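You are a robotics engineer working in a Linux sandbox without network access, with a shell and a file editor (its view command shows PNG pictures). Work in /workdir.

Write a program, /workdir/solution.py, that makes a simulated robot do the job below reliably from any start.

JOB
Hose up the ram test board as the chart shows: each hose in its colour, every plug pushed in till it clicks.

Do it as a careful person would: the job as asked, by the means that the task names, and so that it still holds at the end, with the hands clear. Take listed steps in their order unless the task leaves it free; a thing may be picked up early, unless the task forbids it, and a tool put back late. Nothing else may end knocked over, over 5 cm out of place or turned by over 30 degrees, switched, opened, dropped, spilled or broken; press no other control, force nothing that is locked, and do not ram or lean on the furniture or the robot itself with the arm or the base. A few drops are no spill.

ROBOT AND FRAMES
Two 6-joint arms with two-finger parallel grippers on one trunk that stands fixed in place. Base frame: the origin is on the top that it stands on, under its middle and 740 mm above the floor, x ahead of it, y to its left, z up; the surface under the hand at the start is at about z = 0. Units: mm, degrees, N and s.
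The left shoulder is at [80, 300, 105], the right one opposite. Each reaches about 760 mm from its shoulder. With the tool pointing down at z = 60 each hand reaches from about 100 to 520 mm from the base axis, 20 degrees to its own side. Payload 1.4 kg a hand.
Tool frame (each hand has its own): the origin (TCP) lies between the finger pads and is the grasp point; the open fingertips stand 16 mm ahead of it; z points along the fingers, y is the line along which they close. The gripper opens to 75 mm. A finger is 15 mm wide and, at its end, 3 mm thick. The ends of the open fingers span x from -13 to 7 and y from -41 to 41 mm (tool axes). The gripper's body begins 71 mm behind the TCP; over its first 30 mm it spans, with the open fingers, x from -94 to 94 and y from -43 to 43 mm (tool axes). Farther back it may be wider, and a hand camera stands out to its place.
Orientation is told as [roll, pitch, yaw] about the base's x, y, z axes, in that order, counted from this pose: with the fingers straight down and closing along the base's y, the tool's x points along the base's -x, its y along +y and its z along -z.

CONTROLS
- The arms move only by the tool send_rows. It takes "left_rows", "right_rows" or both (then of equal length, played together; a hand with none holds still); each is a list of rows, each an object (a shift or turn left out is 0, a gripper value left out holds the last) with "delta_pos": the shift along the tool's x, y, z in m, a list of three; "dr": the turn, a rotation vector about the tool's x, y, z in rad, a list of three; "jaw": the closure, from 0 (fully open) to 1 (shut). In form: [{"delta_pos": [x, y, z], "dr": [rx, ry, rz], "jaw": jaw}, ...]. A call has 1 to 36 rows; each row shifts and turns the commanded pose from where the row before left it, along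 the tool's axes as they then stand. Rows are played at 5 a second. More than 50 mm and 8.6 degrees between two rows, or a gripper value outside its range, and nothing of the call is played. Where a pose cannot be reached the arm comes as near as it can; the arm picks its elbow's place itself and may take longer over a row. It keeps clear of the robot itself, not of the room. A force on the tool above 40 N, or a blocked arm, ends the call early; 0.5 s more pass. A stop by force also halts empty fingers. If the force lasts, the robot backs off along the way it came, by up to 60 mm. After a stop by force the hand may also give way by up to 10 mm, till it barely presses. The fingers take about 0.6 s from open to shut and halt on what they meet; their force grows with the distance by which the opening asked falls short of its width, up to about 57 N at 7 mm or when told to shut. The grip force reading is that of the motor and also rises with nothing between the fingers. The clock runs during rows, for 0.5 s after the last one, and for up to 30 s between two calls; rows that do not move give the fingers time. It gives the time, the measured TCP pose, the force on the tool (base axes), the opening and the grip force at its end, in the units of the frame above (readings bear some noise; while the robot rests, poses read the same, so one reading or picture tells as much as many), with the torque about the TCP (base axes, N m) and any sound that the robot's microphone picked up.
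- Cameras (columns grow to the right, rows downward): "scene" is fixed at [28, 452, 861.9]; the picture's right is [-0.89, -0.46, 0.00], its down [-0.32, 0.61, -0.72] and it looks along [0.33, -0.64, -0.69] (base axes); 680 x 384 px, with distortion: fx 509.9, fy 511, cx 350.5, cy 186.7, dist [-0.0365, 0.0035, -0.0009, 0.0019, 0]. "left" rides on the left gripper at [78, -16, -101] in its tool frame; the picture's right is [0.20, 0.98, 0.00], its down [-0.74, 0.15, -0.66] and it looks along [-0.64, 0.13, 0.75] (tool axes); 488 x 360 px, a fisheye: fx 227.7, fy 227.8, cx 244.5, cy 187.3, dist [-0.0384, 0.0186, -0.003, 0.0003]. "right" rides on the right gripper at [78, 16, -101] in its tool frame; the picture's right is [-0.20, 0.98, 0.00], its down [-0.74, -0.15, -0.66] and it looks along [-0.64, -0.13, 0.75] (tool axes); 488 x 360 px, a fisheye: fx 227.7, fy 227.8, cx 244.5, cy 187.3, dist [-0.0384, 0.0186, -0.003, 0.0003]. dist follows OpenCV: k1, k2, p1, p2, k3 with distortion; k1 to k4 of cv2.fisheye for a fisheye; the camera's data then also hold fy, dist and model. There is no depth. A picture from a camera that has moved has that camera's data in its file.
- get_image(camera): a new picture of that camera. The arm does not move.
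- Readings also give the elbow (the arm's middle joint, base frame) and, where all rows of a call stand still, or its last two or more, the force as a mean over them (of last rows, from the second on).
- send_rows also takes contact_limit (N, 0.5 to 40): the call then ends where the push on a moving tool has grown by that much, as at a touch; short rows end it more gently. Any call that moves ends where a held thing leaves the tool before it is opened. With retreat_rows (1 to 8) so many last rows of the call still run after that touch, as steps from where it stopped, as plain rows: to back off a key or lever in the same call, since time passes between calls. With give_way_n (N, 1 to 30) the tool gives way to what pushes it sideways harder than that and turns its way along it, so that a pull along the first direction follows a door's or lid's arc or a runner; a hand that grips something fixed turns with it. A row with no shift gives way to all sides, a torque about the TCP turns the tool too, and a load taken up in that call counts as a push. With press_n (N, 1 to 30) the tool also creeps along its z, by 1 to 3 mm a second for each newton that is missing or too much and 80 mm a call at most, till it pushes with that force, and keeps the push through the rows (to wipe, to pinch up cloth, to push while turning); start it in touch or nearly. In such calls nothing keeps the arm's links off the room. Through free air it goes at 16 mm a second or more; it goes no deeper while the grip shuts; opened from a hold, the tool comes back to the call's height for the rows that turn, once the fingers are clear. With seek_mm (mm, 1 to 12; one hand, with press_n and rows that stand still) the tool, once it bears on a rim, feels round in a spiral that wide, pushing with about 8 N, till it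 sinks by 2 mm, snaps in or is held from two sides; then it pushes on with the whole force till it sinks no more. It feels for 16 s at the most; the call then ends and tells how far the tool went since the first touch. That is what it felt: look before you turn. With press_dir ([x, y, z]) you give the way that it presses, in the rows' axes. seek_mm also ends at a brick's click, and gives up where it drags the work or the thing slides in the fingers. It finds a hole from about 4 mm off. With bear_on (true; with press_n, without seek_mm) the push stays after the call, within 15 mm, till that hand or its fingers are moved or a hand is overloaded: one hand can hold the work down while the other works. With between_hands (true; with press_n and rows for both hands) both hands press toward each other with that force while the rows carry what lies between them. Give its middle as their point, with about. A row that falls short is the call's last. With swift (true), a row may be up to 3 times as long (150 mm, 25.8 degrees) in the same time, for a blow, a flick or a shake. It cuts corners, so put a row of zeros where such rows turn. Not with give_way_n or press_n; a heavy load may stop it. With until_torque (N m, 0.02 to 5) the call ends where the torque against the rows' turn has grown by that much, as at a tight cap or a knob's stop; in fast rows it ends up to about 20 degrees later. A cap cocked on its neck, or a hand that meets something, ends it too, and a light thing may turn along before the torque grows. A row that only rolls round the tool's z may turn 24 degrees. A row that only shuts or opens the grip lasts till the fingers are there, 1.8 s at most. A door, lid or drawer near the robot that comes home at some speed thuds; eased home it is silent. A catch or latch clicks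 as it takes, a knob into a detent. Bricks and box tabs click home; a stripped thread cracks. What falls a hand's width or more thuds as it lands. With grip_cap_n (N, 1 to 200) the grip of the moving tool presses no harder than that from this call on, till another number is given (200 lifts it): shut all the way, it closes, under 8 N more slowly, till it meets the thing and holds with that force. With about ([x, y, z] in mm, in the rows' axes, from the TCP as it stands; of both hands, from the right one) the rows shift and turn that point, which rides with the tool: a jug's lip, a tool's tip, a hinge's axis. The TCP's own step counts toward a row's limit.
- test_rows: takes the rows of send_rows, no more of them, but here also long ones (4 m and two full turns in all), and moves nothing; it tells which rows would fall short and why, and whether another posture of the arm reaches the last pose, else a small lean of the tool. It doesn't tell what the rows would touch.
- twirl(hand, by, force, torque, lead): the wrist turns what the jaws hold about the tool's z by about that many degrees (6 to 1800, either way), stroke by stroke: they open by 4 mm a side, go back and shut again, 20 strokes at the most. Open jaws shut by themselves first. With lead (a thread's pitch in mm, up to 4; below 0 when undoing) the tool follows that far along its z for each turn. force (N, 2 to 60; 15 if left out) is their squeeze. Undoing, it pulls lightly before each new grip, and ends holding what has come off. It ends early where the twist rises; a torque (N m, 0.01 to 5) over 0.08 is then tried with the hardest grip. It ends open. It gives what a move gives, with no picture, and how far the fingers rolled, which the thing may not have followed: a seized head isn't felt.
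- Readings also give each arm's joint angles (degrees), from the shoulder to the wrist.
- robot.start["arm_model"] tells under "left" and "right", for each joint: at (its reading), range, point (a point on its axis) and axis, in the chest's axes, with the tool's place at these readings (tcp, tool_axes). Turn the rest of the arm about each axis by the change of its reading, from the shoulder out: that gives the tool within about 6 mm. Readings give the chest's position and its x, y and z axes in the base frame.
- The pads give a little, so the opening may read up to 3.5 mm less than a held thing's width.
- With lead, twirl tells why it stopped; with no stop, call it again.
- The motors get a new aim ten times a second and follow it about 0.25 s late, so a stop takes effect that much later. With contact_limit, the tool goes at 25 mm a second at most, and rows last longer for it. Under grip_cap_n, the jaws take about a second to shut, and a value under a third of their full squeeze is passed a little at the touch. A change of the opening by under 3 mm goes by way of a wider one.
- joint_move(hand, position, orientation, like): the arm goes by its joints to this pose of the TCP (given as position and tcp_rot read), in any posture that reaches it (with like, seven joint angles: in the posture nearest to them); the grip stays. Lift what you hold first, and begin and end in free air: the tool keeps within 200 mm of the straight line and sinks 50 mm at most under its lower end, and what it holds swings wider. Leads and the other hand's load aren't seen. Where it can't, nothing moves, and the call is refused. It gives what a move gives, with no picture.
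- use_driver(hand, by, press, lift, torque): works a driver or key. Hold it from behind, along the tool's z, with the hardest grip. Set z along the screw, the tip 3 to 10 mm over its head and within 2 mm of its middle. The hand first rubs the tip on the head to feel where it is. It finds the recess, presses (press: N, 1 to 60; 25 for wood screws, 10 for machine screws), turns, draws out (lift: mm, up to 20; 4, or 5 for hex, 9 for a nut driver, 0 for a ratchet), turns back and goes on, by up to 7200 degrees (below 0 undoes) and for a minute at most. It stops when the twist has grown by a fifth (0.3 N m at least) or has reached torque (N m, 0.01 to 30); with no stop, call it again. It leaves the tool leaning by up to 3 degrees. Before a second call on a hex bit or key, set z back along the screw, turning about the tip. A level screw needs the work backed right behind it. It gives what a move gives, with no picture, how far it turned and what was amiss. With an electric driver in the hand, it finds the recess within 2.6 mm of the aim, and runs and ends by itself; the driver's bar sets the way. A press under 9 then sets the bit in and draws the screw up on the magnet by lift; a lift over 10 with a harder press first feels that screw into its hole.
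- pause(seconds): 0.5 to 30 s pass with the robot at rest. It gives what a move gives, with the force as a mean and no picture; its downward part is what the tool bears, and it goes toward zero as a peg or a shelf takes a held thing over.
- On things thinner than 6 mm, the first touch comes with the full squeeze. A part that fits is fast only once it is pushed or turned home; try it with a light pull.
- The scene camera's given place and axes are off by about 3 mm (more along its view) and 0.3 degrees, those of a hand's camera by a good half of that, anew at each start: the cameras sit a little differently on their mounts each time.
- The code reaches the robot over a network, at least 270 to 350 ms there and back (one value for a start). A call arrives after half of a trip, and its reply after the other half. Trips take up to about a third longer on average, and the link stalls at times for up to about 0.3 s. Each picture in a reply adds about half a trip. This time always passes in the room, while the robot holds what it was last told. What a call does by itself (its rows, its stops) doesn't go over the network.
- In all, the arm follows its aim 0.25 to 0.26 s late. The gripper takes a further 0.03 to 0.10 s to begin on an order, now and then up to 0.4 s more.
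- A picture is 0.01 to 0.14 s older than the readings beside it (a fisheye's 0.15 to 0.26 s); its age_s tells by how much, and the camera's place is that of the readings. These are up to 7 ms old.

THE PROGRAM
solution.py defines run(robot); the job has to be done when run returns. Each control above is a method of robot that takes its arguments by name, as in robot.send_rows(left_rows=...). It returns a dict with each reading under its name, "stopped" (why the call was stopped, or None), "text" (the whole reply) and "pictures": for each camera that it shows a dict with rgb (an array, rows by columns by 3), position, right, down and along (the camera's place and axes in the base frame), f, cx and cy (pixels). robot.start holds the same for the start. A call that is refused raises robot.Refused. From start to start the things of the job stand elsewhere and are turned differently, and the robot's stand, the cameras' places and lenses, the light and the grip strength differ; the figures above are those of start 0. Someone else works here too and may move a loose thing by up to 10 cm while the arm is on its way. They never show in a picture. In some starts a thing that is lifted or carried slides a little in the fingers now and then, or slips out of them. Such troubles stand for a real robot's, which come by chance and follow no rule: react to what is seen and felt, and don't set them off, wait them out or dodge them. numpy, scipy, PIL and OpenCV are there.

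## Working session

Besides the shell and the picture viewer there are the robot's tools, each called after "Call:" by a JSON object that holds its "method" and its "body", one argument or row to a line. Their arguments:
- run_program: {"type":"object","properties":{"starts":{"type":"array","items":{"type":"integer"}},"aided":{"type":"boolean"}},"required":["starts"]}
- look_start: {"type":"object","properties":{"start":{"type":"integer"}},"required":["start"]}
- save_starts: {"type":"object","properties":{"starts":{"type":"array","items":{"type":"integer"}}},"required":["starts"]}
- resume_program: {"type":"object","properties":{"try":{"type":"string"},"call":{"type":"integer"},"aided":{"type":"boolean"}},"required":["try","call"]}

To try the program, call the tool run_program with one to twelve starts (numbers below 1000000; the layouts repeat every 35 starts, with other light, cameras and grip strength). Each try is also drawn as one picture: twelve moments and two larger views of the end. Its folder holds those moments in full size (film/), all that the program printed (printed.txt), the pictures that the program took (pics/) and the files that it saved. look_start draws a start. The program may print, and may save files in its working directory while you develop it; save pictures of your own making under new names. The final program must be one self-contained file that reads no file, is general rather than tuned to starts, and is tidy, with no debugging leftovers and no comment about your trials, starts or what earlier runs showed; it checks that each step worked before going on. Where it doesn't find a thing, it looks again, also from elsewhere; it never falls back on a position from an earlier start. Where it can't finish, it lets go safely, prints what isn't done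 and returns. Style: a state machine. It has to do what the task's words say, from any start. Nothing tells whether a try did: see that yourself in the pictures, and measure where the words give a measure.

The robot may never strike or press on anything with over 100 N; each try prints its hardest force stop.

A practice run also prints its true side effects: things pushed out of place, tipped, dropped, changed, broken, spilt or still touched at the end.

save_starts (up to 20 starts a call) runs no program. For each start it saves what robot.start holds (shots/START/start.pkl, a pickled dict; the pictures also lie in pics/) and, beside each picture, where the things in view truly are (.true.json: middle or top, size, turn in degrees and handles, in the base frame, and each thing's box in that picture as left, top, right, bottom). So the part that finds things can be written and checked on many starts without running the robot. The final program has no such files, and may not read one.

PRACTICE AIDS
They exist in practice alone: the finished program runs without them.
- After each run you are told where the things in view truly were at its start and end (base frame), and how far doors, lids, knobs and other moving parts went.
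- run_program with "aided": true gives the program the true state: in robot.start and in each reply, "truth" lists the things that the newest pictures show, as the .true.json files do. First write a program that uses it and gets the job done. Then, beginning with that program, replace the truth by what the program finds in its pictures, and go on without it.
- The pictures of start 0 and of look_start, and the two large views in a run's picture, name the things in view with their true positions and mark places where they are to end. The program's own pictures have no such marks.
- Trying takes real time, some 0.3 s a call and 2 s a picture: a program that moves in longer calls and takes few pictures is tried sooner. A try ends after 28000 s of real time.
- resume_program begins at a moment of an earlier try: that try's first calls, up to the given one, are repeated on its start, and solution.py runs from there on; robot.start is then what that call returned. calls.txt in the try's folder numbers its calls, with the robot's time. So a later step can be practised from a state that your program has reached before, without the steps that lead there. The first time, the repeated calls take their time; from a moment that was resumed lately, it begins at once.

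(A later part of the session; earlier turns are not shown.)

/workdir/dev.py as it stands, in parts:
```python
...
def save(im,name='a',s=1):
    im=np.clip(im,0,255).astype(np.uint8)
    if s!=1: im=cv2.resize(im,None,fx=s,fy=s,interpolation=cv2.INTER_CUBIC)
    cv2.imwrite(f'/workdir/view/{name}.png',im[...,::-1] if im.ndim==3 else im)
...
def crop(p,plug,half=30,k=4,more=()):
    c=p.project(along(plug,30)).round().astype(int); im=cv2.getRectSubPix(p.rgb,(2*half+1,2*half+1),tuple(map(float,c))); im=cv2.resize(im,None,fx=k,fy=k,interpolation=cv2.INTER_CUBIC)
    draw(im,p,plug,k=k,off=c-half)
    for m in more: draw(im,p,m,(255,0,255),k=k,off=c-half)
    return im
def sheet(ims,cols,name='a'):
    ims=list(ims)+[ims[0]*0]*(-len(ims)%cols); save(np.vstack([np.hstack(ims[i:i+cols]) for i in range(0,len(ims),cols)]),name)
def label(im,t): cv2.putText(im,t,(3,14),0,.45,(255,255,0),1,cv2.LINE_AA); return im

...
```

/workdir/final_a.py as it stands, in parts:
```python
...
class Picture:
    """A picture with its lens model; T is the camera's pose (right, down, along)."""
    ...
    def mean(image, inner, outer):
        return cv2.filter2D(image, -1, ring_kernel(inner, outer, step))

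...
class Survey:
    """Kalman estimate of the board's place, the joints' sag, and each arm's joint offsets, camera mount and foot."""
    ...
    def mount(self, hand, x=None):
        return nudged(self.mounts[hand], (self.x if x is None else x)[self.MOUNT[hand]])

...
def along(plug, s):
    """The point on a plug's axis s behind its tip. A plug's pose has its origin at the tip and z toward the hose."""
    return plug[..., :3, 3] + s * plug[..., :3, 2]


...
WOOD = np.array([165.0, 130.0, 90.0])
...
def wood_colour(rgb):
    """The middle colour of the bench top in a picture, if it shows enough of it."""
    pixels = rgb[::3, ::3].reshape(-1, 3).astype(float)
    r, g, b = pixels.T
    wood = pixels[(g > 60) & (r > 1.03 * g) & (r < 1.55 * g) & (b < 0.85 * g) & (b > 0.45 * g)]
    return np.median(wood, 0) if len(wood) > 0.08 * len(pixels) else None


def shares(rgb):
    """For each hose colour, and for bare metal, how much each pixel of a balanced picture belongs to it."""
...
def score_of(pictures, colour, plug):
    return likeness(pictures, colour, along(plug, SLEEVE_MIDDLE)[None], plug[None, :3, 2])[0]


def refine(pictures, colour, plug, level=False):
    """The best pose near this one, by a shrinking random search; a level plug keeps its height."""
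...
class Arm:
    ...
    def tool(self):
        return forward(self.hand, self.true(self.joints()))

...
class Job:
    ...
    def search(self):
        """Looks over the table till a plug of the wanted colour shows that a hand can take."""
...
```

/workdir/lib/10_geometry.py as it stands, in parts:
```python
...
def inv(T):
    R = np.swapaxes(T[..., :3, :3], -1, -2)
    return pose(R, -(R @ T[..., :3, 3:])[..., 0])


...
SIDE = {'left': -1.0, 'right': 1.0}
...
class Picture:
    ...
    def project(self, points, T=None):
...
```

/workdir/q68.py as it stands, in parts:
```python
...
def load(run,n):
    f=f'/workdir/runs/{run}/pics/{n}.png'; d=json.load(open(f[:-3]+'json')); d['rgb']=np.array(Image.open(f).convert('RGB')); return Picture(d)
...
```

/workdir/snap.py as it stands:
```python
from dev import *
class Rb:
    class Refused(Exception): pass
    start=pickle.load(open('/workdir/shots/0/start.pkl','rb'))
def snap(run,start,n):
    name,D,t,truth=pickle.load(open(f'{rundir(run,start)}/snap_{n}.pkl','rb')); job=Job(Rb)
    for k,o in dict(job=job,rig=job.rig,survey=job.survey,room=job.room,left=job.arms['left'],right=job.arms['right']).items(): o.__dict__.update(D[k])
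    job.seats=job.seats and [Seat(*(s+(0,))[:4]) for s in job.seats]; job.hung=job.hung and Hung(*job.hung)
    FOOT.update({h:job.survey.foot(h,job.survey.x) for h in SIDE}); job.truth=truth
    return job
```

```bash
cd /workdir && cat > q69.py <<'E'
import re,glob,pickle,numpy as np,cv2
from PIL import Image
import final_a as S
def takes(runs=('017','018','019','020','021','022')):
    out=[]
    for f in sorted(glob.glob('runs/0[12][0-9]_*/log.txt')):
        if f[5:8] not in runs: continue
        run=f.split('/')[1]
        try: P=pickle.load(open(f'runs/{run}/pics.pkl','rb'))
        except Exception as e: print(run,e); continue
        st=None; L=open(f).read().split('\n')
        for i,l in enumerate(L):
            m=re.search(r"STATE (\w+) \('(\w+)'",l)
            if m: st=m.groups()
            m=re.search(r'\[(\d+) \d+\] +exact \[(.*?)\] ([\d.]+) \[(.*)\]',l)
            if m:
                s=[float(x) for x in m.group(4).split(',')]; n=int(m.group(1))
                if len(s)==4 and n in P:
                    pair=[k for k in sorted(P) if k<n and 'plug' in P[k]][-2:]
                    out.append(dict(run=run,state=st[0],colour=st[1],n=n,pair=pair,s=s,after=' | '.join(L[i+1:i+4])))
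    return out
_P={};_W={}
def pics(run):
    if run not in _P: _P[run]=pickle.load(open(f'runs/{run}/pics.pkl','rb'))
    return _P[run]
def rgb_of(run,n,hand):
    for k in (n,):
        g=glob.glob(f'runs/{run}/pics/{k:03d}_{hand}.png')
        if g: return np.array(Image.open(g[0]).convert('RGB'))
def picture(run,n,mod=S,name=None):
    d=pics(run)[n]; p=mod.Picture.__new__(mod.Picture); p.__dict__.update(d); p.rgb=rgb_of(run,name or n,d['hand']); return p
if __name__=='__main__':
    T=takes(); pickle.dump(T,open('takes.pkl','wb')); print(len(T))
    t=T[-1]; print(t, sorted(pics(t['run']))[:20]); print(sorted(glob.glob(f"runs/{t['run']}/pics/*.png"))[:20])
E
python3 q69.py; cat q66.py | head -40
```

```text
017_start0 [Errno 2] No such file or directory: 'runs/017_start0/pics.pkl'
017_start1 [Errno 2] No such file or directory: 'runs/017_start1/pics.pkl'
017_start3 [Errno 2] No such file or directory: 'runs/017_start3/pics.pkl'
017_start4 [Errno 2] No such file or directory: 'runs/017_start4/pics.pkl'
017_start6 [Errno 2] No such file or directory: 'runs/017_start6/pics.pkl'
017_start7 [Errno 2] No such file or directory: 'runs/017_start7/pics.pkl'
723
{'run': '022_start276', 'state': 'hand_over', 'colour': 'orange', 'n': 273, 'pair': [269, 271], 's': [0.74, 0.72, 0.89, 0.89], 'after': "[277 1051]   take left op 15.1 hd -85 slant 61 at [-7.5  0.   6.3] tipz 78.4 crowd 0.56 | [277 1051]   twist 23 holder at [322.9  60.7 255.1] rise 72 hd 102 | [277 1051] STATE plug_first ('orange', 'NOSE1', 'B1') ['left', 'right'] "} [4, 6, 8, 10, 12, 14, 16, 18, 20, 23, 25, 27, 29, 31, 33, 35, 37, 39, 41, 43]
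['runs/022_start276/pics/000_left.png', 'runs/022_start276/pics/000_right.png', 'runs/022_start276/pics/000_scene.png', 'runs/022_start276/pics/006_left.png', 'runs/022_start276/pics/008_left.png', 'runs/022_start276/pics/012_left.png', 'runs/022_start276/pics/015_left.png', 'runs/022_start276/pics/018_left.png', 'runs/022_start276/pics/021_left.png', 'runs/022_start276/pics/024_left.png', 'runs/022_start276/pics/027_left.png', 'runs/022_start276/pics/030_left.png', 'runs/022_start276/pics/034_right.png', 'runs/022_start276/pics/038_right.png', 'runs/022_start276/pics/041_right.png', 'runs/022_start276/pics/044_right.png', 'runs/022_start276/pics/047_right.png', 'runs/022_start276/pics/050_right.png', 'runs/022_start276/pics/052_right.png', 'runs/022_start276/pics/055_right.png']
from dev import *
import glob
FOOT.update(DRAWN_FOOT)
rows=[]
for f in sorted(glob.glob('runs/01[4-9]*/dq.pkl')+glob.glob('runs/02*/dq.pkl')):
    try: D=pickle.load(open(f,'rb'))
    except Exception: continue
    for hand in SIDE:
        Q=np.array([d[2] for d in D if d[0]==hand])
        if not len(Q): continue
        s=arm_shape(hand,Q,27.); c,r=s.centres[:,:HAND],s.radii[:HAND]
        P=np.minimum(*(box_distance(c,b) for b in PLATES))-r
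        for k in np.flatnonzero(P.min(1)<34):
            rows.append((P[k].min(),f[5:-7],hand,P[k].argmin(),c[k,P[k].argmin()].round()))
seen=set()
for r in sorted(rows,key=lambda r:r[0]):
    if (r[1],r[2],r[3]//5) in seen: continue
    seen.add((r[1],r[2],r[3]//5)); print(round(r[0],1),*r[1:])
job=None
from snap import *
job=snap(22,269,154)
for q in ([29,-3,138,65,75,37],[26,-6,140,63,72,33],[32,0,135,67,78,42],[31,2,134,67,76,40],[27,-8,141,63,74,35],[33,-3,136,66,79,43]):
    q=np.array(q,float); q=q-job.survey.error('left',q); FOOT.update(DRAWN_FOOT); s=arm_shape('left',q,27.); P=box_distance(s.centres[:HAND],PLATES[0])-s.radii[:HAND]; print(P.min().round(1),P.argmin(),s.centres[P.argmin()].round())
```

```bash
cd /workdir && cat dev.py snap.py | head -120
```

```text
import json,glob,os,pickle,sys
for f in sorted(glob.glob('/workdir/lib/*.py')): exec(compile(open(f).read(),f,'exec'))
np.set_printoptions(precision=2,suppress=True,linewidth=200)
def load(path):
    d=json.load(open(path[:-4]+'.json')); d['rgb']=cv2.imread(path)[...,::-1].copy(); return Picture(d)
def rundir(run,start=None): return glob.glob(f'/workdir/runs/{run:03d}_start{"*" if start is None else start}')[0]
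def pic(run,start,n):
    return load([f for f in glob.glob(rundir(run,start)+'/pics/*.png') if int(os.path.basename(f).split('_')[0])==n][0])
def save(im,name='a',s=1):
    im=np.clip(im,0,255).astype(np.uint8)
    if s!=1: im=cv2.resize(im,None,fx=s,fy=s,interpolation=cv2.INTER_CUBIC)
    cv2.imwrite(f'/workdir/view/{name}.png',im[...,::-1] if im.ndim==3 else im)
BOARDS={**{k:(230,-120) for k in(7,34)},28:(228,-166),29:(242,-22),8:(284,-169),26:(284,-169),0:(385,-270),30:(385,-270),6:(385,-215),33:(385,-215),18:(340,-226),**{k:(383,-70) for k in(4,21,24,32)},31:(380,-120),**{k:(338,-122) for k in(16,17,25)},1:(336,-166)}
def board_of(s): return BOARDS.get(s%35,(385,30))
def shots(run,start,tag=None):
    d=rundir(run,start); out=[]; woods={h:[] for h in SIDE}
    fs=sorted(glob.glob(d+'/pics/*.png'),key=lambda f:int(os.path.basename(f).split('_')[0]))[3:]
    by=dict(zip([int(l.split()[0]) for l in open(d+'/calls.txt') if 'get_image' in l],fs))
    for n,a in pickle.load(open(d+'/pics.pkl','rb')).items():
        if n not in by: continue
        f=by[n]
        p=Picture.__new__(Picture); p.__dict__.update(a); p.n=n; p.rgb=cv2.imread(f)[...,::-1].copy(); out.append(p)
        w=wood_colour(p.rgb); woods[p.hand]+=[w] if w is not None else []; p.gain=WOOD/np.median(woods[p.hand] or [WOOD],0)
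    out=[p for p in out if not tag or p.tag.startswith(tag)]
    for p in out: p.shares=shares(p.rgb*p.gain)
    return out

def draw(im,p,plug,col=(0,255,0),k=1,off=(0,0)):
    a=plug[:3,2]; side=unit(np.cross(a,p.T[:3,3]-plug[:3,3]))
    prof=[(0,2.2),(10,2.2),(10,7.2),(22,7.2),(22,6.5),(38,6.5),(42,3),(65,3)]; pts=[along(plug,s)+u*side for s,u in prof]+[along(plug,s)-u*side for s,u in prof[::-1]]
    cv2.polylines(im,[(((p.project(np.array(pts))-off+.5)*k-.5)*16).astype(np.int32)],True,col,1,cv2.LINE_AA,4)
def crop(p,plug,half=30,k=4,more=()):
    c=p.project(along(plug,30)).round().astype(int); im=cv2.getRectSubPix(p.rgb,(2*half+1,2*half+1),tuple(map(float,c))); im=cv2.resize(im,None,fx=k,fy=k,interpolation=cv2.INTER_CUBIC)
    draw(im,p,plug,k=k,off=c-half)
    for m in more: draw(im,p,m,(255,0,255),k=k,off=c-half)
    return im
def sheet(ims,cols,name='a'):
    ims=list(ims)+[ims[0]*0]*(-len(ims)%cols); save(np.vstack([np.hstack(ims[i:i+cols]) for i in range(0,len(ims),cols)]),name)
def label(im,t): cv2.putText(im,t,(3,14),0,.45,(255,255,0),1,cv2.LINE_AA); return im

def room_of(p):
    S=Survey(p.mounts); S.x=p.x; R=Room(S); R.board_found(); return R
def to_truth(p,s): return np.eye(4)
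from dev import *
class Rb:
    class Refused(Exception): pass
    start=pickle.load(open('/workdir/shots/0/start.pkl','rb'))
def snap(run,start,n):
    name,D,t,truth=pickle.load(open(f'{rundir(run,start)}/snap_{n}.pkl','rb')); job=Job(Rb)
    for k,o in dict(job=job,rig=job.rig,survey=job.survey,room=job.room,left=job.arms['left'],right=job.arms['right']).items(): o.__dict__.update(D[k])
    job.seats=job.seats and [Seat(*(s+(0,))[:4]) for s in job.seats]; job.hung=job.hung and Hung(*job.hung)
    FOOT.update({h:job.survey.foot(h,job.survey.x) for h in SIDE}); job.truth=truth
    return job
```

```bash
cd /workdir && cat > q70.py <<'E'
from dev import *
import q69
T=pickle.load(open('takes.pkl','rb')); out=[]
def light(run):
    d=f'runs/{run}'; woods={h:[] for h in SIDE}; res={}
    fs=sorted(glob.glob(d+'/pics/*.png'),key=lambda f:int(os.path.basename(f).split('_')[0]))[3:]
    by=dict(zip([int(l.split()[0]) for l in open(d+'/calls.txt') if 'get_image' in l],fs))
    for n,a in pickle.load(open(d+'/pics.pkl','rb')).items():
        if n not in by: continue
        rgb=cv2.imread(by[n])[...,::-1]; w=wood_colour(rgb); woods[a['hand']]+=[w] if w is not None else []
        res[n]=dict(a,file=by[n],gain=WOOD/np.median(woods[a['hand']] or [WOOD],0))
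    return res
cur=None
for t in T:
    if t['run']!=cur: cur=t['run']; L=light(cur)
    if all(k in L for k in t['pair']+[t['n']]): out.append(dict(t,pics=[L[k] for k in t['pair']+[t['n']]]))
pickle.dump(out,open('takes2.pkl','wb')); print(len(out))
E
python3 q70.py
cat > q71.py <<'E'
from dev import *
T=pickle.load(open('takes2.pkl','rb'))
def mk(a,sh=None):
    p=Picture.__new__(Picture); p.__dict__.update(a); p.rgb=cv2.imread(a['file'])[...,::-1].copy(); p.shares=(sh or shares)(p.rgb*p.gain); return p
if __name__=='__main__':
    low=sorted([t for t in T if t['state']=='hand_over' and t['s'][2]<0.53],key=lambda t:(t['colour'],t['s'][2]))
    ims=[]
    for t in low:
        p=mk(t['pics'][2]); im=crop(p,t['pics'][1]['plug'],half=55,k=2,more=[p.plug]); ims.append(label(im,f"{t['run'][1:3]}_{t['run'][9:]} {t['n']} {t['s'][2]}"))
    sheet(ims,7,'a'); print(len(ims))
E
python3 q71.py
```

```text
704Traceback (most recent call last):
  File "/workdir/q71.py", line 9, in <module>
    p=mk(t['pics'][2]); im=crop(p,t['pics'][1]['plug'],half=55,k=2,more=[p.plug]); ims.append(label(im,f"{t['run'][1:3]}_{t['run'][9:]} {t['n']} {t['s'][2]}"))
                                                                         ^^^^^^
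AttributeError: 'Picture' object has no attribute 'plug'
```

View /workdir/view/a.png

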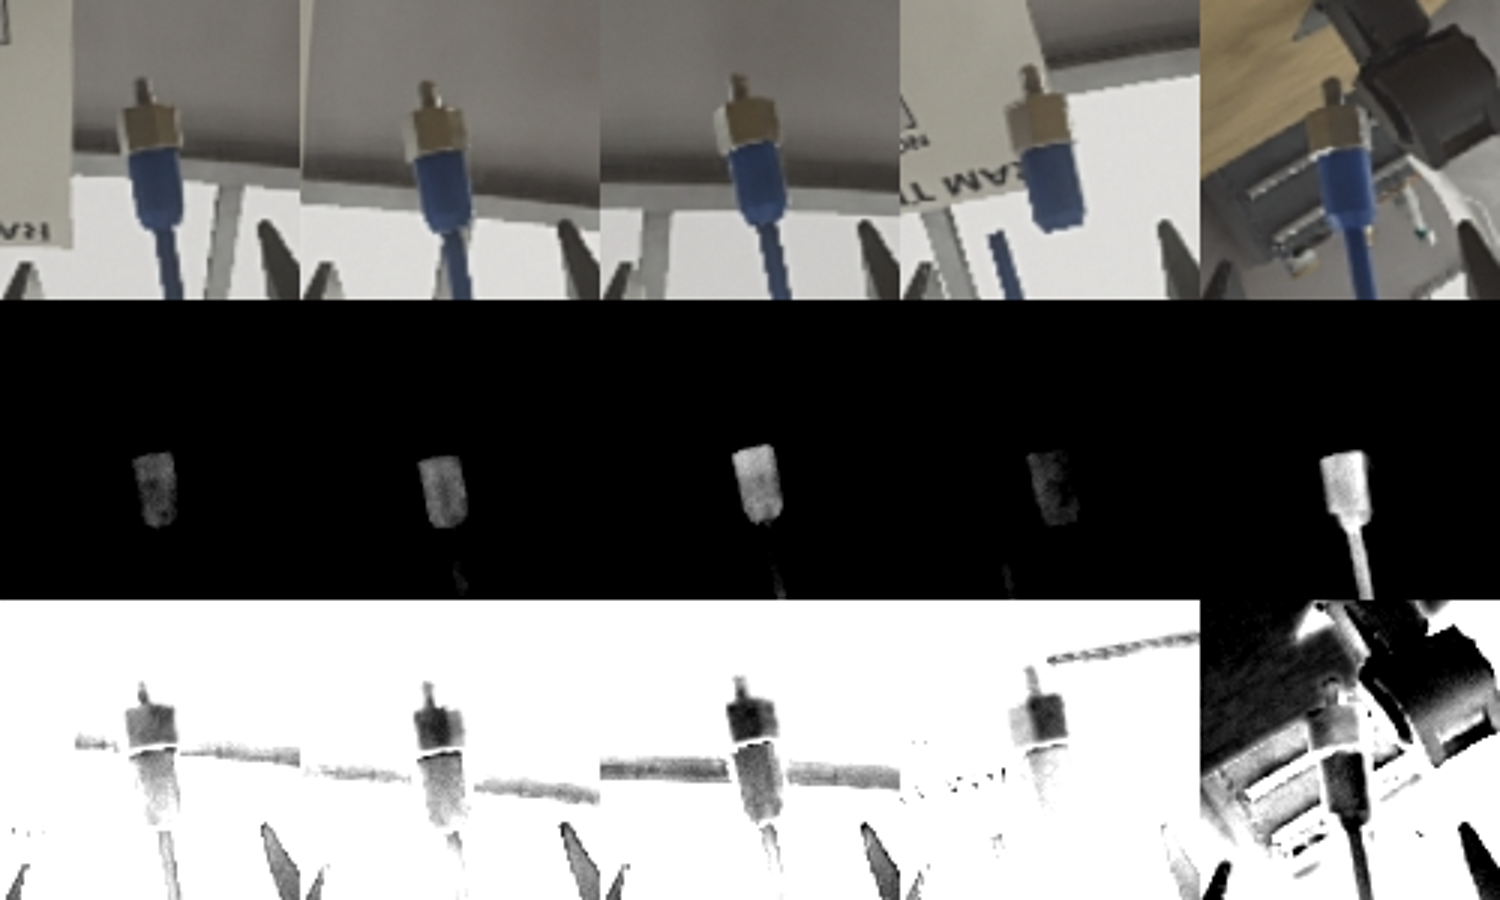

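```bash
cd /workdir && sed -i "s/more=\[p.plug\]/more=[p.plug] if hasattr(p,'plug') else []/" q71.py && python3 q71.py
```

```text
21
```

View /workdir/view/a.png

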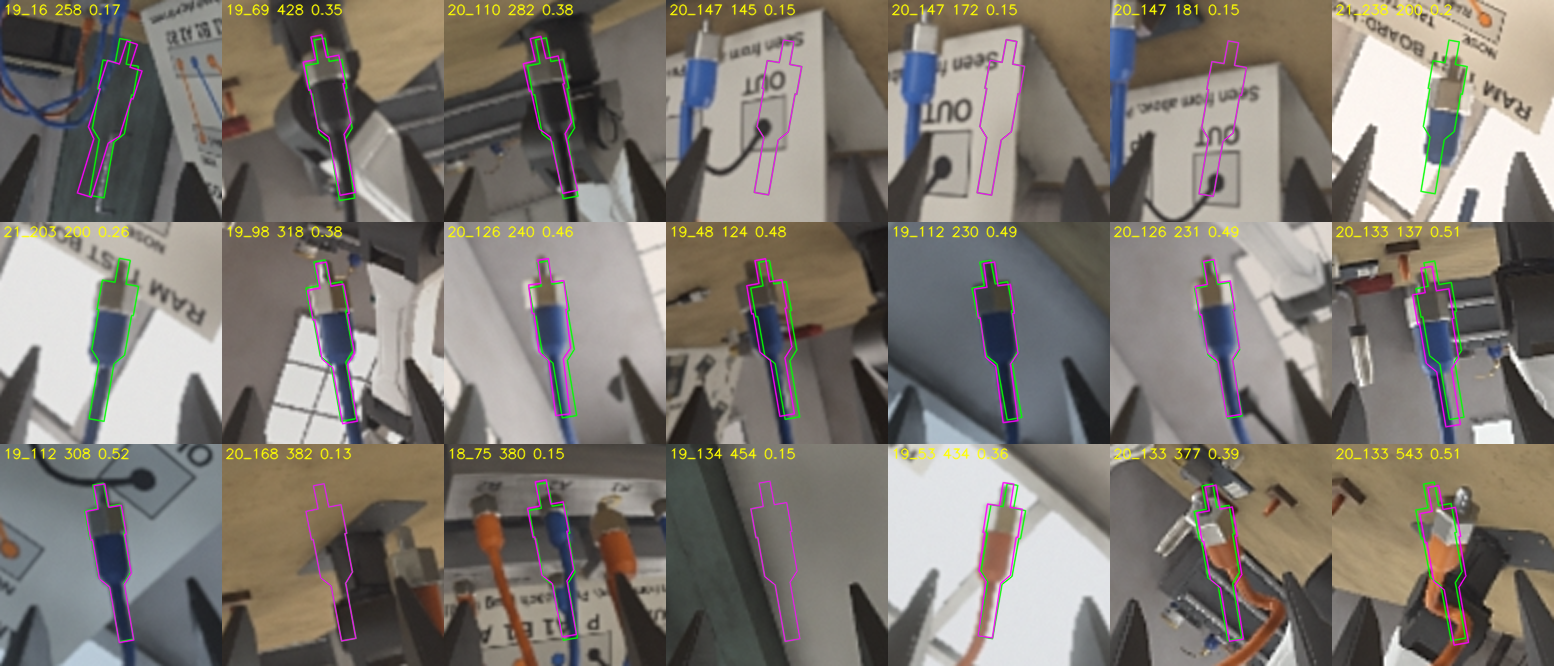

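```bash
cd /workdir && cat > q72.py <<'E'
from q71 import *
import sys
def variant(a,b,c,d):
    def sh(rgb):
        out=shares(rgb)
        def behind(image):
            disc = cv2.getStructuringElement(cv2.MORPH_ELLIPSE, (35, 35))
            return cv2.morphologyEx(cv2.blur(image, (3, 3)), cv2.MORPH_CLOSE, disc)
        r,g,bl=rgb.astype(np.float32).transpose(2,0,1); warmth=(r-bl)/(r+bl+20); ground=np.clip(behind(warmth),-.2,.27)
        out['blue']=np.clip((a*ground-b-warmth)/(c+d*ground),0,1).astype(np.float32)
        return out
    return sh
V={'old':None,'v1':variant(.45,.09,.14,.37),'v2':variant(.35,.065,.14,.37),'v3':variant(.45,.09,.12,.3)}
if __name__=='__main__':
    R={k:[] for k in V}
    for t in T:
        if t['colour']!='blue' or not hasattr(mk(t['pics'][2]),'plug') or t['s'][2]<0.18: continue
        for k,sh in V.items():
            ps=[mk(a,sh) for a in t['pics']]; e=refine([*ps,ps[2]],'blue',ps[2].plug)
            R[k].append([t['state']=='hand_over']+[score_of([p],'blue',e) for p in ps]+[*(along(e,31)-along(ps[2].plug,31))@e[:3,:3]])
    for k,r in R.items():
        r=np.array(r)
        for h in (0,1):
            a=r[r[:,0]==h]; print(k,h,len(a),'near',np.percentile(a[:,3],[0,2,5,10,50]),'pair',np.percentile(a[:,1:3].min(1),[0,2,5,10,50]),'shift',a[:,4:].mean(0),a[:,4:].std(0))
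E
time python3 q72.py
```

```text
Still running in the background as job /tmp/bash_jobs.1000/8f07e27a69b3 (pid 13441).
```

```bash
cd /workdir && awk '$1>=150 && $1<=262' runs/023_start306/calls.txt | awk '{printf "%s:%s:%s ", $1,$2,substr($4,1,3)}'; echo; ls runs/023_start306/pics/*.png | xargs -n1 basename | tr '\n' ' ' | cut -c1-2600
```

```text
150:600.1:sen 151:608.2:sen 152:613.0:sen 153:621.2:sen 154:622.9:sen 155:626.4:sen 156:629.7:sen 157:633.0:sen 158:641.1:sen 159:649.2:sen 160:654.2:sen 161:662.3:sen 162:664.8:sen 163:669.6:sen 164:671.8:sen 165:676.7:sen 166:678.3:sen 167:681.8:sen 168:685.1:sen 169:688.4:sen 170:696.4:sen 171:704.5:sen 172:709.5:sen 173:717.5:sen 174:719.1:sen 175:721.0:sen 176:731.8:sen 177:740.4:sen 178:740.8:get 179:750.2:sen 180:750.6:get 181:757.3:sen 182:763.4:sen 183:771.8:sen 184:772.1:get 185:781.1:sen 186:783.5:sen 187:783.9:get 188:792.8:sen 189:793.1:get 190:797.4:sen 191:800.7:sen 192:803.9:sen 193:808.0:sen 194:809.7:sen 195:813.5:sen 196:826.3:sen 197:834.4:sen 198:836.1:sen 199:837.9:sen 200:847.4:sen 201:849.0:joi 202:850.6:sen 203:852.9:joi 204:860.4:sen 205:860.7:get 206:866.2:sen 207:866.6:get 208:872.5:sen 209:872.8:get 210:877.0:sen 211:880.3:sen 212:883.6:sen 213:887.4:sen 214:889.1:sen 215:891.7:sen 216:898.3:sen 217:909.6:sen 218:914.1:sen 219:921.9:pau 220:927.3:sen 221:927.6:get 222:933.9:sen 223:934.2:get 224:941.7:sen 225:942.1:get 226:946.1:sen 227:950.0:sen 228:951.6:sen 229:953.1:sen 230:955.3:sen 231:962.4:sen 232:967.0:sen 233:974.8:pau 234:984.4:sen 235:984.7:get 236:993.8:sen 237:994.2:get 238:999.9:sen 239:1000.3:get 240:1006.4:sen 241:1010.9:sen 242:1018.8:pau 243:1025.4:sen 244:1025.8:get 245:1032.4:sen 246:1032.7:get 247:1037.3:sen 248:1037.7:get 249:1041.6:sen 250:1044.9:sen 251:1048.5:sen 252:1050.6:sen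 253:1057.7:sen 254:1062.7:sen 255:1064.3:sen 256:1066.2:sen 257:1076.7:sen 258:1081.2:sen 259:1089.1:pau 260:1096.5:sen 261:1096.9:get 262:1102.0:sen 
000_left.png 000_right.png 000_scene.png 006_left.png 009_left.png 012_left.png 015_left.png 018_left.png 021_left.png 023_left.png 027_left.png 030_left.png 034_right.png 037_right.png 040_right.png 043_right.png 046_right.png 049_right.png 052_right.png 055_right.png 058_right.png 061_right.png 064_right.png 066_right.png 069_right.png 084_left.png 086_left.png 088_left.png 097_right.png 111_left.png 119_left.png 122_left.png 124_left.png 135_right.png 137_right.png 139_right.png 142_right.png 155_right.png 166_left.png 224_right.png 226_right.png 231_right.png 234_right.png 236_right.png 254_right.png 256_right.png 258_right.png 271_left.png 273_left.png 275_left.png 286_left.png 288_left.png 291_left.png 296_left.png 298_left.png 300_left.png 314_right.png 316_right.png 322_right.png 324_right.png 327_right.png 333_right.png 335_right.png 340_right.png 342_right.png 344_right.png 351_right.png 353_right.png 358_right.png 360_right.png 363_right.png 368_right.png 370_right.png 375_right.png 378_right.png 380_right.png 385_right.png 387_right.png 389_right.png 400_right.png 412_left.png 422_left.png 425_right.png 427_right.png 429_right.png 431_right.png 433_right.png 435_right.png 437_right.png 449_left.png 451_left.png 453_left.png 466_left.png 468_left.png 470_left.png 472_left.png 484_left.png 486_left.png 488_left.png 498_left.png 510_right.png 521_right.png 523_right.png 525_right.png 538_left.png 540_left.png 542_left.png 552_right.png 564_left.png 574_left.png 576_left.png 578_left.png 588_right.png 590_right.png 592_right.png 599_left.png 612_right.png 621_right.png 623_right.png 626_left.png 628_left.png 
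```

```bash
cd /workdir; J=/tmp/bash_jobs.1000/8f07e27a69b3; cat $J/rc $J/stdout $J/stderr 2>&1; ps aux --sort=-%cpu | head -4 | cut -c1-150; cmp solution.py final_a.py && echo same
```

```text
0
old 0 139 near [0.57 0.8  0.85 0.88 0.98] pair [0.67 0.79 0.81 0.85 0.93] shift [-0.39 -0.07 -0.53] [2.27 0.39 1.06]
old 1 163 near [0.38 0.49 0.54 0.6  0.82] pair [0.29 0.46 0.54 0.66 0.78] shift [-0.  0. -0.] [0.01 0.02 0.01]
v1 0 139 near [0.69 0.86 0.89 0.91 0.98] pair [0.71 0.78 0.81 0.85 0.93] shift [-0.39 -0.07 -0.57] [2.27 0.4  1.05]
v1 1 163 near [0.52 0.63 0.69 0.73 0.89] pair [0.29 0.47 0.53 0.65 0.79] shift [ 0.02  0.   -0.11] [0.31 0.11 0.18]
v2 0 139 near [0.72 0.87 0.9  0.92 0.98] pair [0.72 0.78 0.81 0.85 0.93] shift [-0.39 -0.07 -0.57] [2.27 0.4  1.04]
v2 1 163 near [0.54 0.67 0.72 0.77 0.9 ] pair [0.29 0.48 0.54 0.65 0.79] shift [-0.   -0.01 -0.13] [0.16 0.11 0.16]
v3 0 139 near [0.73 0.88 0.9  0.93 0.98] pair [0.72 0.77 0.81 0.86 0.94] shift [-0.42 -0.07 -0.66] [2.3  0.4  1.05]
v3 1 163 near [0.55 0.7  0.73 0.77 0.91] pair [0.29 0.49 0.53 0.65 0.8 ] shift [ 0.01  0.   -0.21] [0.34 0.13 0.21]

real	11m35.319s
user	11m33.664s
sys	0m0.892s
USER       PID %CPU %MEM    VSZ   RSS TTY      STAT START   TIME COMMAND
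root         1  0.5  0.3  69520 14988 ?        S<Ll Dec21   5:44 /process_api --firecracker-init --addr 0.0.0.0:2024 --max-ws-buffer-size 32768 --bloc
root        41  0.0  0.0      0     0 ?        SN   Dec21   0:17 [khugepaged]
same
```

```bash
cd /workdir && cat > q73.py <<'E'
from dev import *
import re
def files(run): return sorted(glob.glob(f'runs/{run}/pics/*.png'),key=lambda f:int(os.path.basename(f).split('_')[0]))[3:]
ims=[]
for run in ('023_start306','023_start305'):
    calls=[l.split() for l in open(f'runs/{run}/calls.txt')]; gets=[i for i,c in enumerate(calls) if c[3]=='get_image']; F=files(run)
    for k,i in enumerate(gets[:-1]):
        if gets[k+1]-i>28: print(run,F[k],calls[i],gets[k+1]-i); ims.append(label(cv2.imread(F[k])[...,::-1].copy(),run+' '+os.path.basename(F[k])))
save(np.hstack(ims),'a',1.6)
E
python3 q73.py
```

```text
023_start306 runs/023_start306/pics/166_left.png ['127', '490.2', 's', 'get_image'] 51
023_start305 runs/023_start305/pics/275_left.png ['227', '920.4', 's', 'get_image'] 51
```

View /workdir/view/a.png

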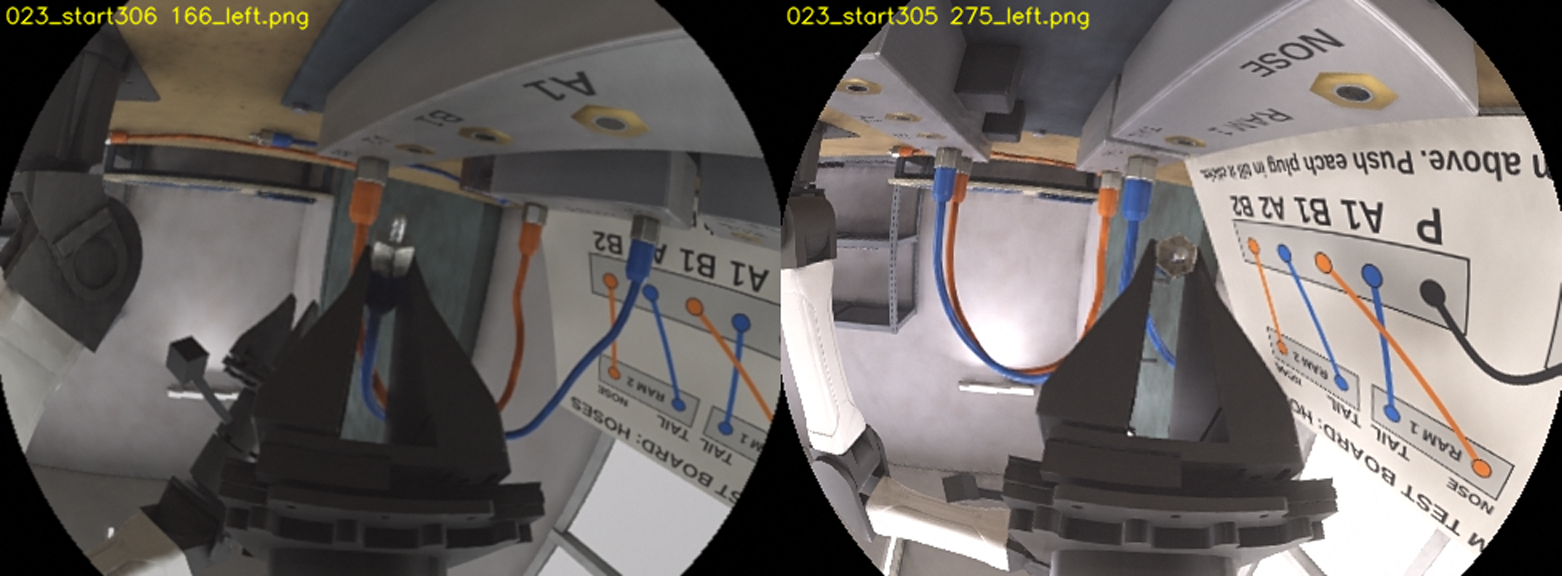

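```bash
cd /workdir && cat > q74.py <<'E'
from dev import *
import re
def collect():
    out=[]
    for f in sorted(glob.glob('runs/0[12][0-9]_*/log.txt')):
        if f[5:8]<'018': continue
        d=os.path.dirname(f); P=pickle.load(open(d+'/pics.pkl','rb')); woods={h:[] for h in SIDE}
        fs=sorted(glob.glob(d+'/pics/*.png'),key=lambda f:int(os.path.basename(f).split('_')[0]))[3:]
        by=dict(zip([int(l.split()[0]) for l in open(d+'/calls.txt') if 'get_image' in l],fs))
        L=open(f).read().split('\n'); snaps=sorted(int(s[len(d)+6:-4]) for s in glob.glob(d+'/snap_*.pkl'))
        for n,a in P.items():
            if n not in by: continue
            w=wood_colour(cv2.imread(by[n])[...,::-1]); woods[a['hand']]+=[w] if w is not None else []
            if a['tag'] not in('plug_first','plug_second'): continue
            s=max(k for k in snaps if k<n); name,D,t,truth=pickle.load(open(f'{d}/snap_{s}.pkl','rb'))
            nxt=min([k for k in snaps if k>n]+[9999]); lines=[l for l in L if re.match(r'\[(\d+)',l) and n<=int(re.match(r'\[(\d+)',l).group(1))<=nxt and re.search('PORT|push|felt|SETBACK',l)]
            out.append(dict(a,run=d[5:],n=n,file=by[n],grip=D[a['hand']]['grip'],colour=D['job']['hoses'][0][0],lines=lines,gain=WOOD/np.median(woods[a['hand']] or [WOOD],0),
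                 tries=sum('PORT' in l for l in lines),pushes=sum(' push ' in l for l in lines),failed=any('SETBACK' in l for l in lines)))
    return out
if __name__=='__main__':
    H=collect(); pickle.dump(H,open('held.pkl','wb')); print(len(H))
    import collections; print(collections.Counter((h['tries'],h['failed']) for h in H)); print(H[-1]['lines'])
E
time python3 q74.py
```

```text
527
Counter({(1, False): 481, (2, False): 17, (3, False): 9, (4, False): 7, (6, True): 6, (1, True): 2, (5, False): 2, (2, True): 1, (4, True): 1, (0, False): 1})
['[294 1116]   PORT NOSE1 left hd -100 slant 61 hover [1.7 0.5 6.2] lean [-0.1 -0.3] op 15.0  truth [-1.6  0.1  3.8] z 72.0 tilt 1 | left [ 24.  34.  85.  37.  32. -62.] tcp [440.  -6.  73.] slack 30; crowd 0.00 hose 0.00 cramp -2.49', '[295 1124]    felt 9 [ 0.3  0.6 -3.6] lean [ 0.1 -0.4] op 15.0 ', '[296 1129]    push 14 [ -0.4   0.9 -10.5] lean [-0.   0.1] op 15.0 snap']
real	0m52.953s
user	0m39.212s
sys	0m4.739s
```

```bash
cd /workdir && cat > q75.py <<'E'
from dev import *
import re
H=pickle.load(open('held.pkl','rb'))
def mk(a,sh=False):
    p=Picture.__new__(Picture); p.__dict__.update(a); p.rgb=cv2.imread(a['file'])[...,::-1].copy()
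    S=Survey(p.mounts); S.x=p.x; p.tool=p.T@inv(S.mount(p.hand)); p.held=p.tool@p.grip
    if sh: p.shares=shares(p.rgb*p.gain)
    return p
def tile(h,k=3,extra=(),outline=True):
    p=mk(h); off=np.array([215,120]); im=cv2.resize(np.clip(p.rgb[120:200,215:275]*p.gain,0,255).astype(np.uint8),None,fx=k,fy=k,interpolation=cv2.INTER_CUBIC)
    if outline:
        for s,c in ((0,(0,255,0)),(10,(255,255,0))): cv2.circle(im,tuple(((p.project(along(p.held,s))-off+.5)*k).astype(int).tolist()),2,c,-1)
    for pt in extra: cv2.circle(im,tuple(((p.project(pt)-off+.5)*k).astype(int).tolist()),2,(255,0,255),-1)
    m=re.search(r'truth (\[.*?\]) z \S+ tilt (\d+)',h['lines'][0]) if h['lines'] else None
    cv2.putText(im,f"{m.group(1) if m else ''}",(3,k*80-6),0,.4,(255,255,0),1,cv2.LINE_AA)
    return label(im,f"{h['run'][1:3]}_{h['run'][9:]} t{h['tries']}{'F' if h['failed'] else ''} tilt {m.group(2) if m else ''}")
if __name__=='__main__':
    bad=sorted([h for h in H if h['tries']>2 or h['failed']],key=lambda h:-h['tries'])
    good=[h for h in H if h['tries']==1 and not h['failed']][::40]
    sheet([tile(h) for h in bad+good][:36],9,'a'); print(len(bad))
E
python3 q75.py
```

```text
28
```

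View /workdir/view/a.png

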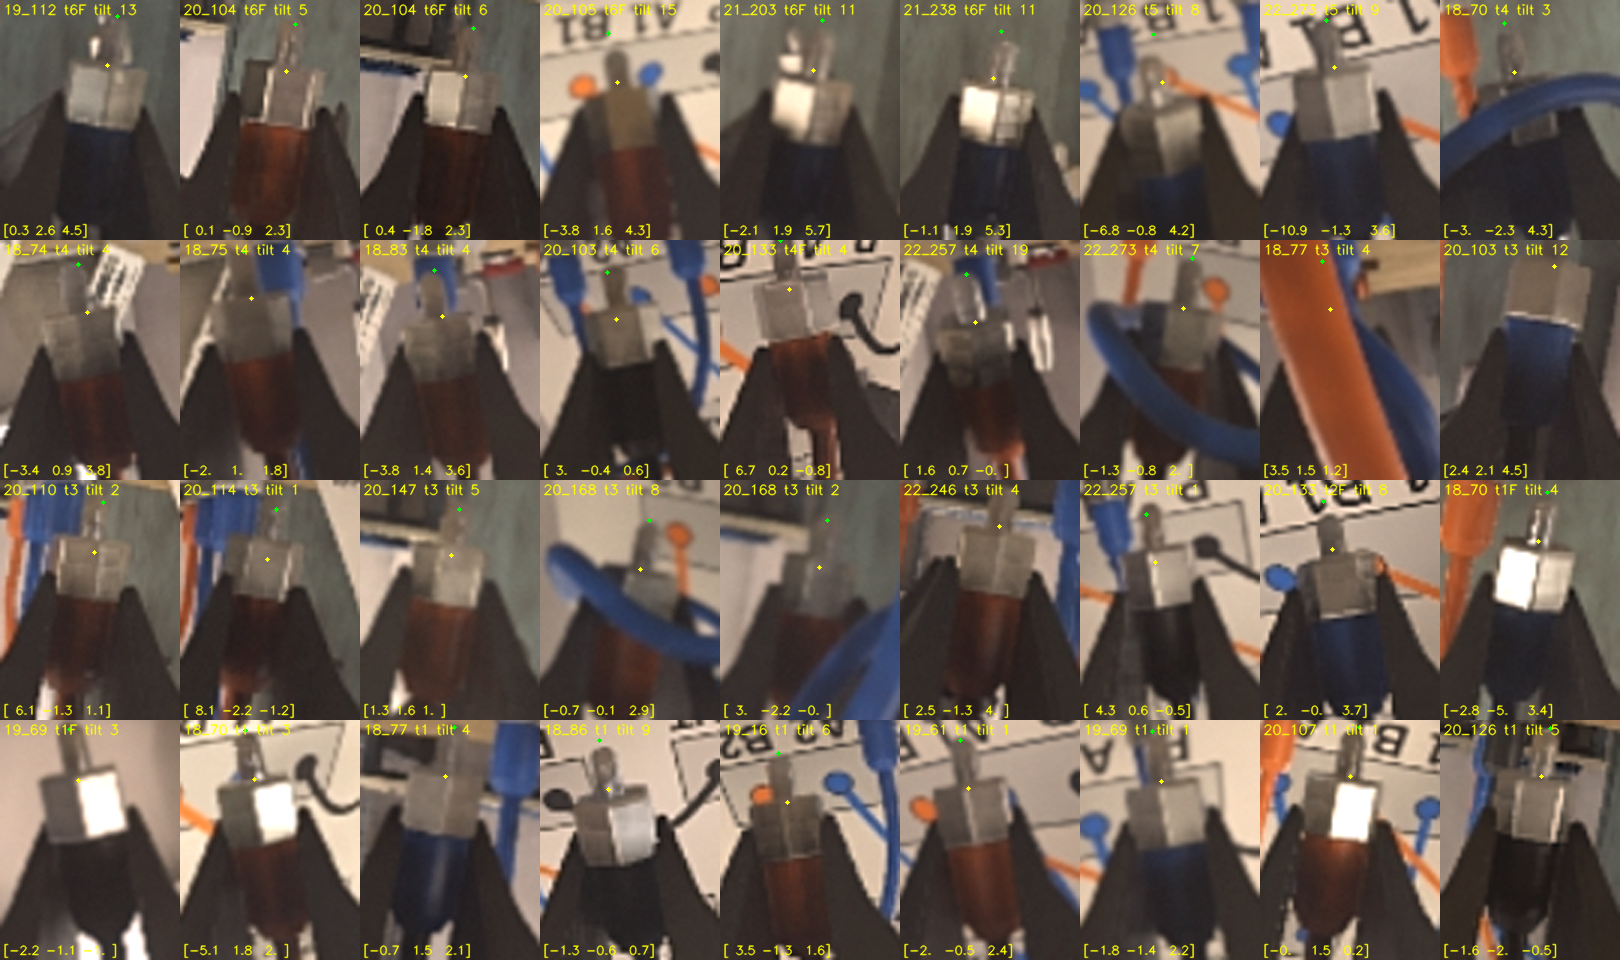

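```bash
cd /workdir && n=$(grep -n '^import os, time, pickle' runs/022_start276/solution.py | cut -d: -f1); diff <(head -$((n-1)) runs/022_start276/solution.py) final_a.py | cut -c1-170
```

```text
0a1,6
> """Hoses up the ram test board.
> 
> The hand cameras first find the board's ports, which also tell where the arms truly are. Then, hose by hose, one hand
> picks up a plug, the other one takes the far plug as it hangs, and each feels its plug into its port and pushes till
> the click is heard. A last look at the board checks the work. The state machine is the class Job, at the end.
> """
217,235d222
<     def rays(self, pixels):
<         m, k = (np.asarray(pixels, float) - self.centre) / self.f, self.k
<         if self.fisheye:
<             r = np.maximum(norm(m), 1e-9)
<             angle = r
<             for _ in range(8):
<                 a2 = angle * angle
<                 angle = r / (1 + a2 * (k[0] + a2 * (k[1] + a2 * (k[2] + a2 * k[3]))))
<             d = np.concatenate([m * (np.sin(angle) / r)[..., None], np.cos(angle)[..., None]], -1)
<         else:
<             m = cv2.undistortPoints(m.reshape(-1, 1, 2), np.eye(3), k).reshape(m.shape)
<             d = unit(np.concatenate([m, np.ones(m.shape[:-1] + (1,))], -1))
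<         return d @ self.T[:3, :3].T
< 
<     def on_level(self, pixels, z):
<         """Where the rays through these pixels meet the level z."""
<         d, eye = self.rays(pixels), self.T[:3, 3]
<         return eye + d * ((z - eye[2]) / np.minimum(d[..., 2], -1e-3))[..., None]
< 
250,251c237,239
< PORTS = {'NOSE1': (55, 107, 41), 'TAIL1': (55, 27, 41), 'TAIL2': (55, -27, 41), 'NOSE2': (55, -107, 41), 'OUT': (-55, 145, 43),
<          'P': (-55, 55, 43), 'A1': (-55, 13, 43), 'B1': (-55, -29, 43), 'A2': (-55, -71, 43), 'B2': (-55, -113, 43)}
---
> PORTS = {'NOSE1': (55, 107, 41), 'TAIL1': (55, 27, 41), 'TAIL2': (55, -27, 41), 'NOSE2': (55, -107, 41),
>          'OUT': (-55, 145, 43), 'P': (-55, 55, 43), 'A1': (-55, 13, 43), 'B1': (-55, -29, 43), 'A2': (-55, -71, 43),
>          'B2': (-55, -113, 43)}
457c445,446
<     return np.max([(55 + extra / 2 - own) / 23, (24 + extra / 2 - plates) / 15, (75 - wrist_out) / 45, (10 - slack(q)) / 8], 0)
---
>     return np.max([(55 + extra / 2 - own) / 23, (24 + extra / 2 - plates) / 15, (75 - wrist_out) / 45,
>                    (10 - slack(q)) / 8], 0)
472c461,462
<     return np.hstack([(1 - t) ** 3, 3 * t * (1 - t) ** 2, 3 * t * t * (1 - t), t ** 3]) @ np.stack(np.broadcast_arrays(*knots), -2)
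---
>     weights = np.hstack([(1 - t) ** 3, 3 * t * (1 - t) ** 2, 3 * t * t * (1 - t), t ** 3])
>     return weights @ np.stack(np.broadcast_arrays(*knots), -2)
611c601,602
<         return cv2.morphologyEx(cv2.blur(image, (3, 3)), cv2.MORPH_CLOSE, cv2.getStructuringElement(cv2.MORPH_ELLIPSE, (35, 35)))
---
>         disc = cv2.getStructuringElement(cv2.MORPH_ELLIPSE, (35, 35))
>         return cv2.morphologyEx(cv2.blur(image, (3, 3)), cv2.MORPH_CLOSE, disc)
631c622,623
<            for lengths, pair in (((26, 29, 32, 35), ((2.5, 4.2, 5.5), (7.5, 9.0))), ((45, 50, 55, 60, 65), ((0.5, 2.0), (4.0, 5.6))))
---
>            for lengths, pair in (((26, 29, 32, 35), ((2.5, 4.2, 5.5), (7.5, 9.0))),
>                                  ((45, 50, 55, 60, 65), ((0.5, 2.0), (4.0, 5.6))))
862c854
<         self.barred = np.full((1, 6), 999.0)
---
>         self.barred = np.zeros((0, 6))
885a878,881
>     def shunning(self, q):
>         """How tight these joint angles count for being near those at which this arm has failed; failures add up."""
>         return np.minimum(np.maximum(0.9 - distance(q[..., None, :], self.barred) / 25, 0).sum(-1), 0.9)
> 
930,931c926,928
<                 self.rig.take(self.rig.robot.joint_move(hand=self.hand, position=self.reading('position'),
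<                                                         orientation=self.reading('tcp_rot'), like=self.reading('joint angles')))
---
>                 self.rig.take(self.rig.robot.joint_move(
>                     hand=self.hand, position=self.reading('position'), orientation=self.reading('tcp_rot'),
>                     like=self.reading('joint angles')))
1024c1021
<         tight = [1 - (self.room.hard(centres) - radii) / room, 0.9 - distance(q[..., None, :], arm.barred) / 25]
---
>         tight = [1 - (self.room.hard(centres) - radii) / room]
1029c1026
<         return reduce(np.maximum, [t.max(-1) for t in tight] + [soft], cramp(hand, q, shape, extra))
---
>         return reduce(np.maximum, [t.max(-1) for t in tight] + [soft, arm.shunning(q)], cramp(hand, q, shape, extra))
1065c1062
<         cost = cost + sum(np.maximum(q[:, 0, 0] - 100, 0) / 12 for q in joints.values())  # or an arm is hemmed in by the trunk
---
>         cost = cost + sum(np.maximum(q[:, 0, 0] - 100, 0) / 12 for q in joints.values())  # or the trunk hems an arm in
1380c1377,1378
<         return seat_steps(self.room, seat.port, grips)[:, 0], (seat_costs(self.rig, hand, seat.port, grips, 1.0) + seat.leading)[:, 0]
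---
>         costs = seat_costs(self.rig, hand, seat.port, grips, 1.0) + seat.leading
>         return seat_steps(self.room, seat.port, grips)[:, 0], costs[:, 0]
1391c1389
<         x, y, _ = apply(inv(self.survey.board()), self.cells).T
---
>         y = apply(inv(self.survey.board()), self.cells)[:, 1]
1443c1441,1442
<         steps = approaches(backed(plug, -behind[:, None]), headings, slants, *((9.5, 18.0) if plug[2, 2] < 0.35 else (7.0, 0.0)))
---
>         depth, upright = (9.5, 18.0) if plug[2, 2] < 0.35 else (7.0, 0.0)
>         steps = approaches(backed(plug, -behind[:, None]), headings, slants, depth, upright)
1487c1486,1487
<             for pair in ([p, picture] for p in pictures if unit(p.T[:3, 3] - centre) @ unit(picture.T[:3, 3] - centre) < 0.94):
---
>             side = unit(picture.T[:3, 3] - centre)
>             for pair in ([p, picture] for p in pictures if unit(p.T[:3, 3] - centre) @ side < 0.94):
1879,1880d1878
< 
< 
```

```bash
cd /workdir && cat > q76.py <<'E'
from dev import *
def files(run): return sorted(glob.glob(f'runs/{run}/pics/*.png'),key=lambda f:int(os.path.basename(f).split('_')[0]))[3:]
ims=[]
for run,n in (('023_start306',166),('023_start305',275)):
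    F=files(run); k=[int(os.path.basename(f).split('_')[0]) for f in F].index(n)
    for f in F[k-7:k+1]: ims.append(label(cv2.resize(cv2.imread(f)[...,::-1],None,fx=.85,fy=.85,interpolation=cv2.INTER_AREA),run[9:]+' '+os.path.basename(f)))
sheet(ims,4,'a')
E
python3 q76.py
```

```text
(no output)
```

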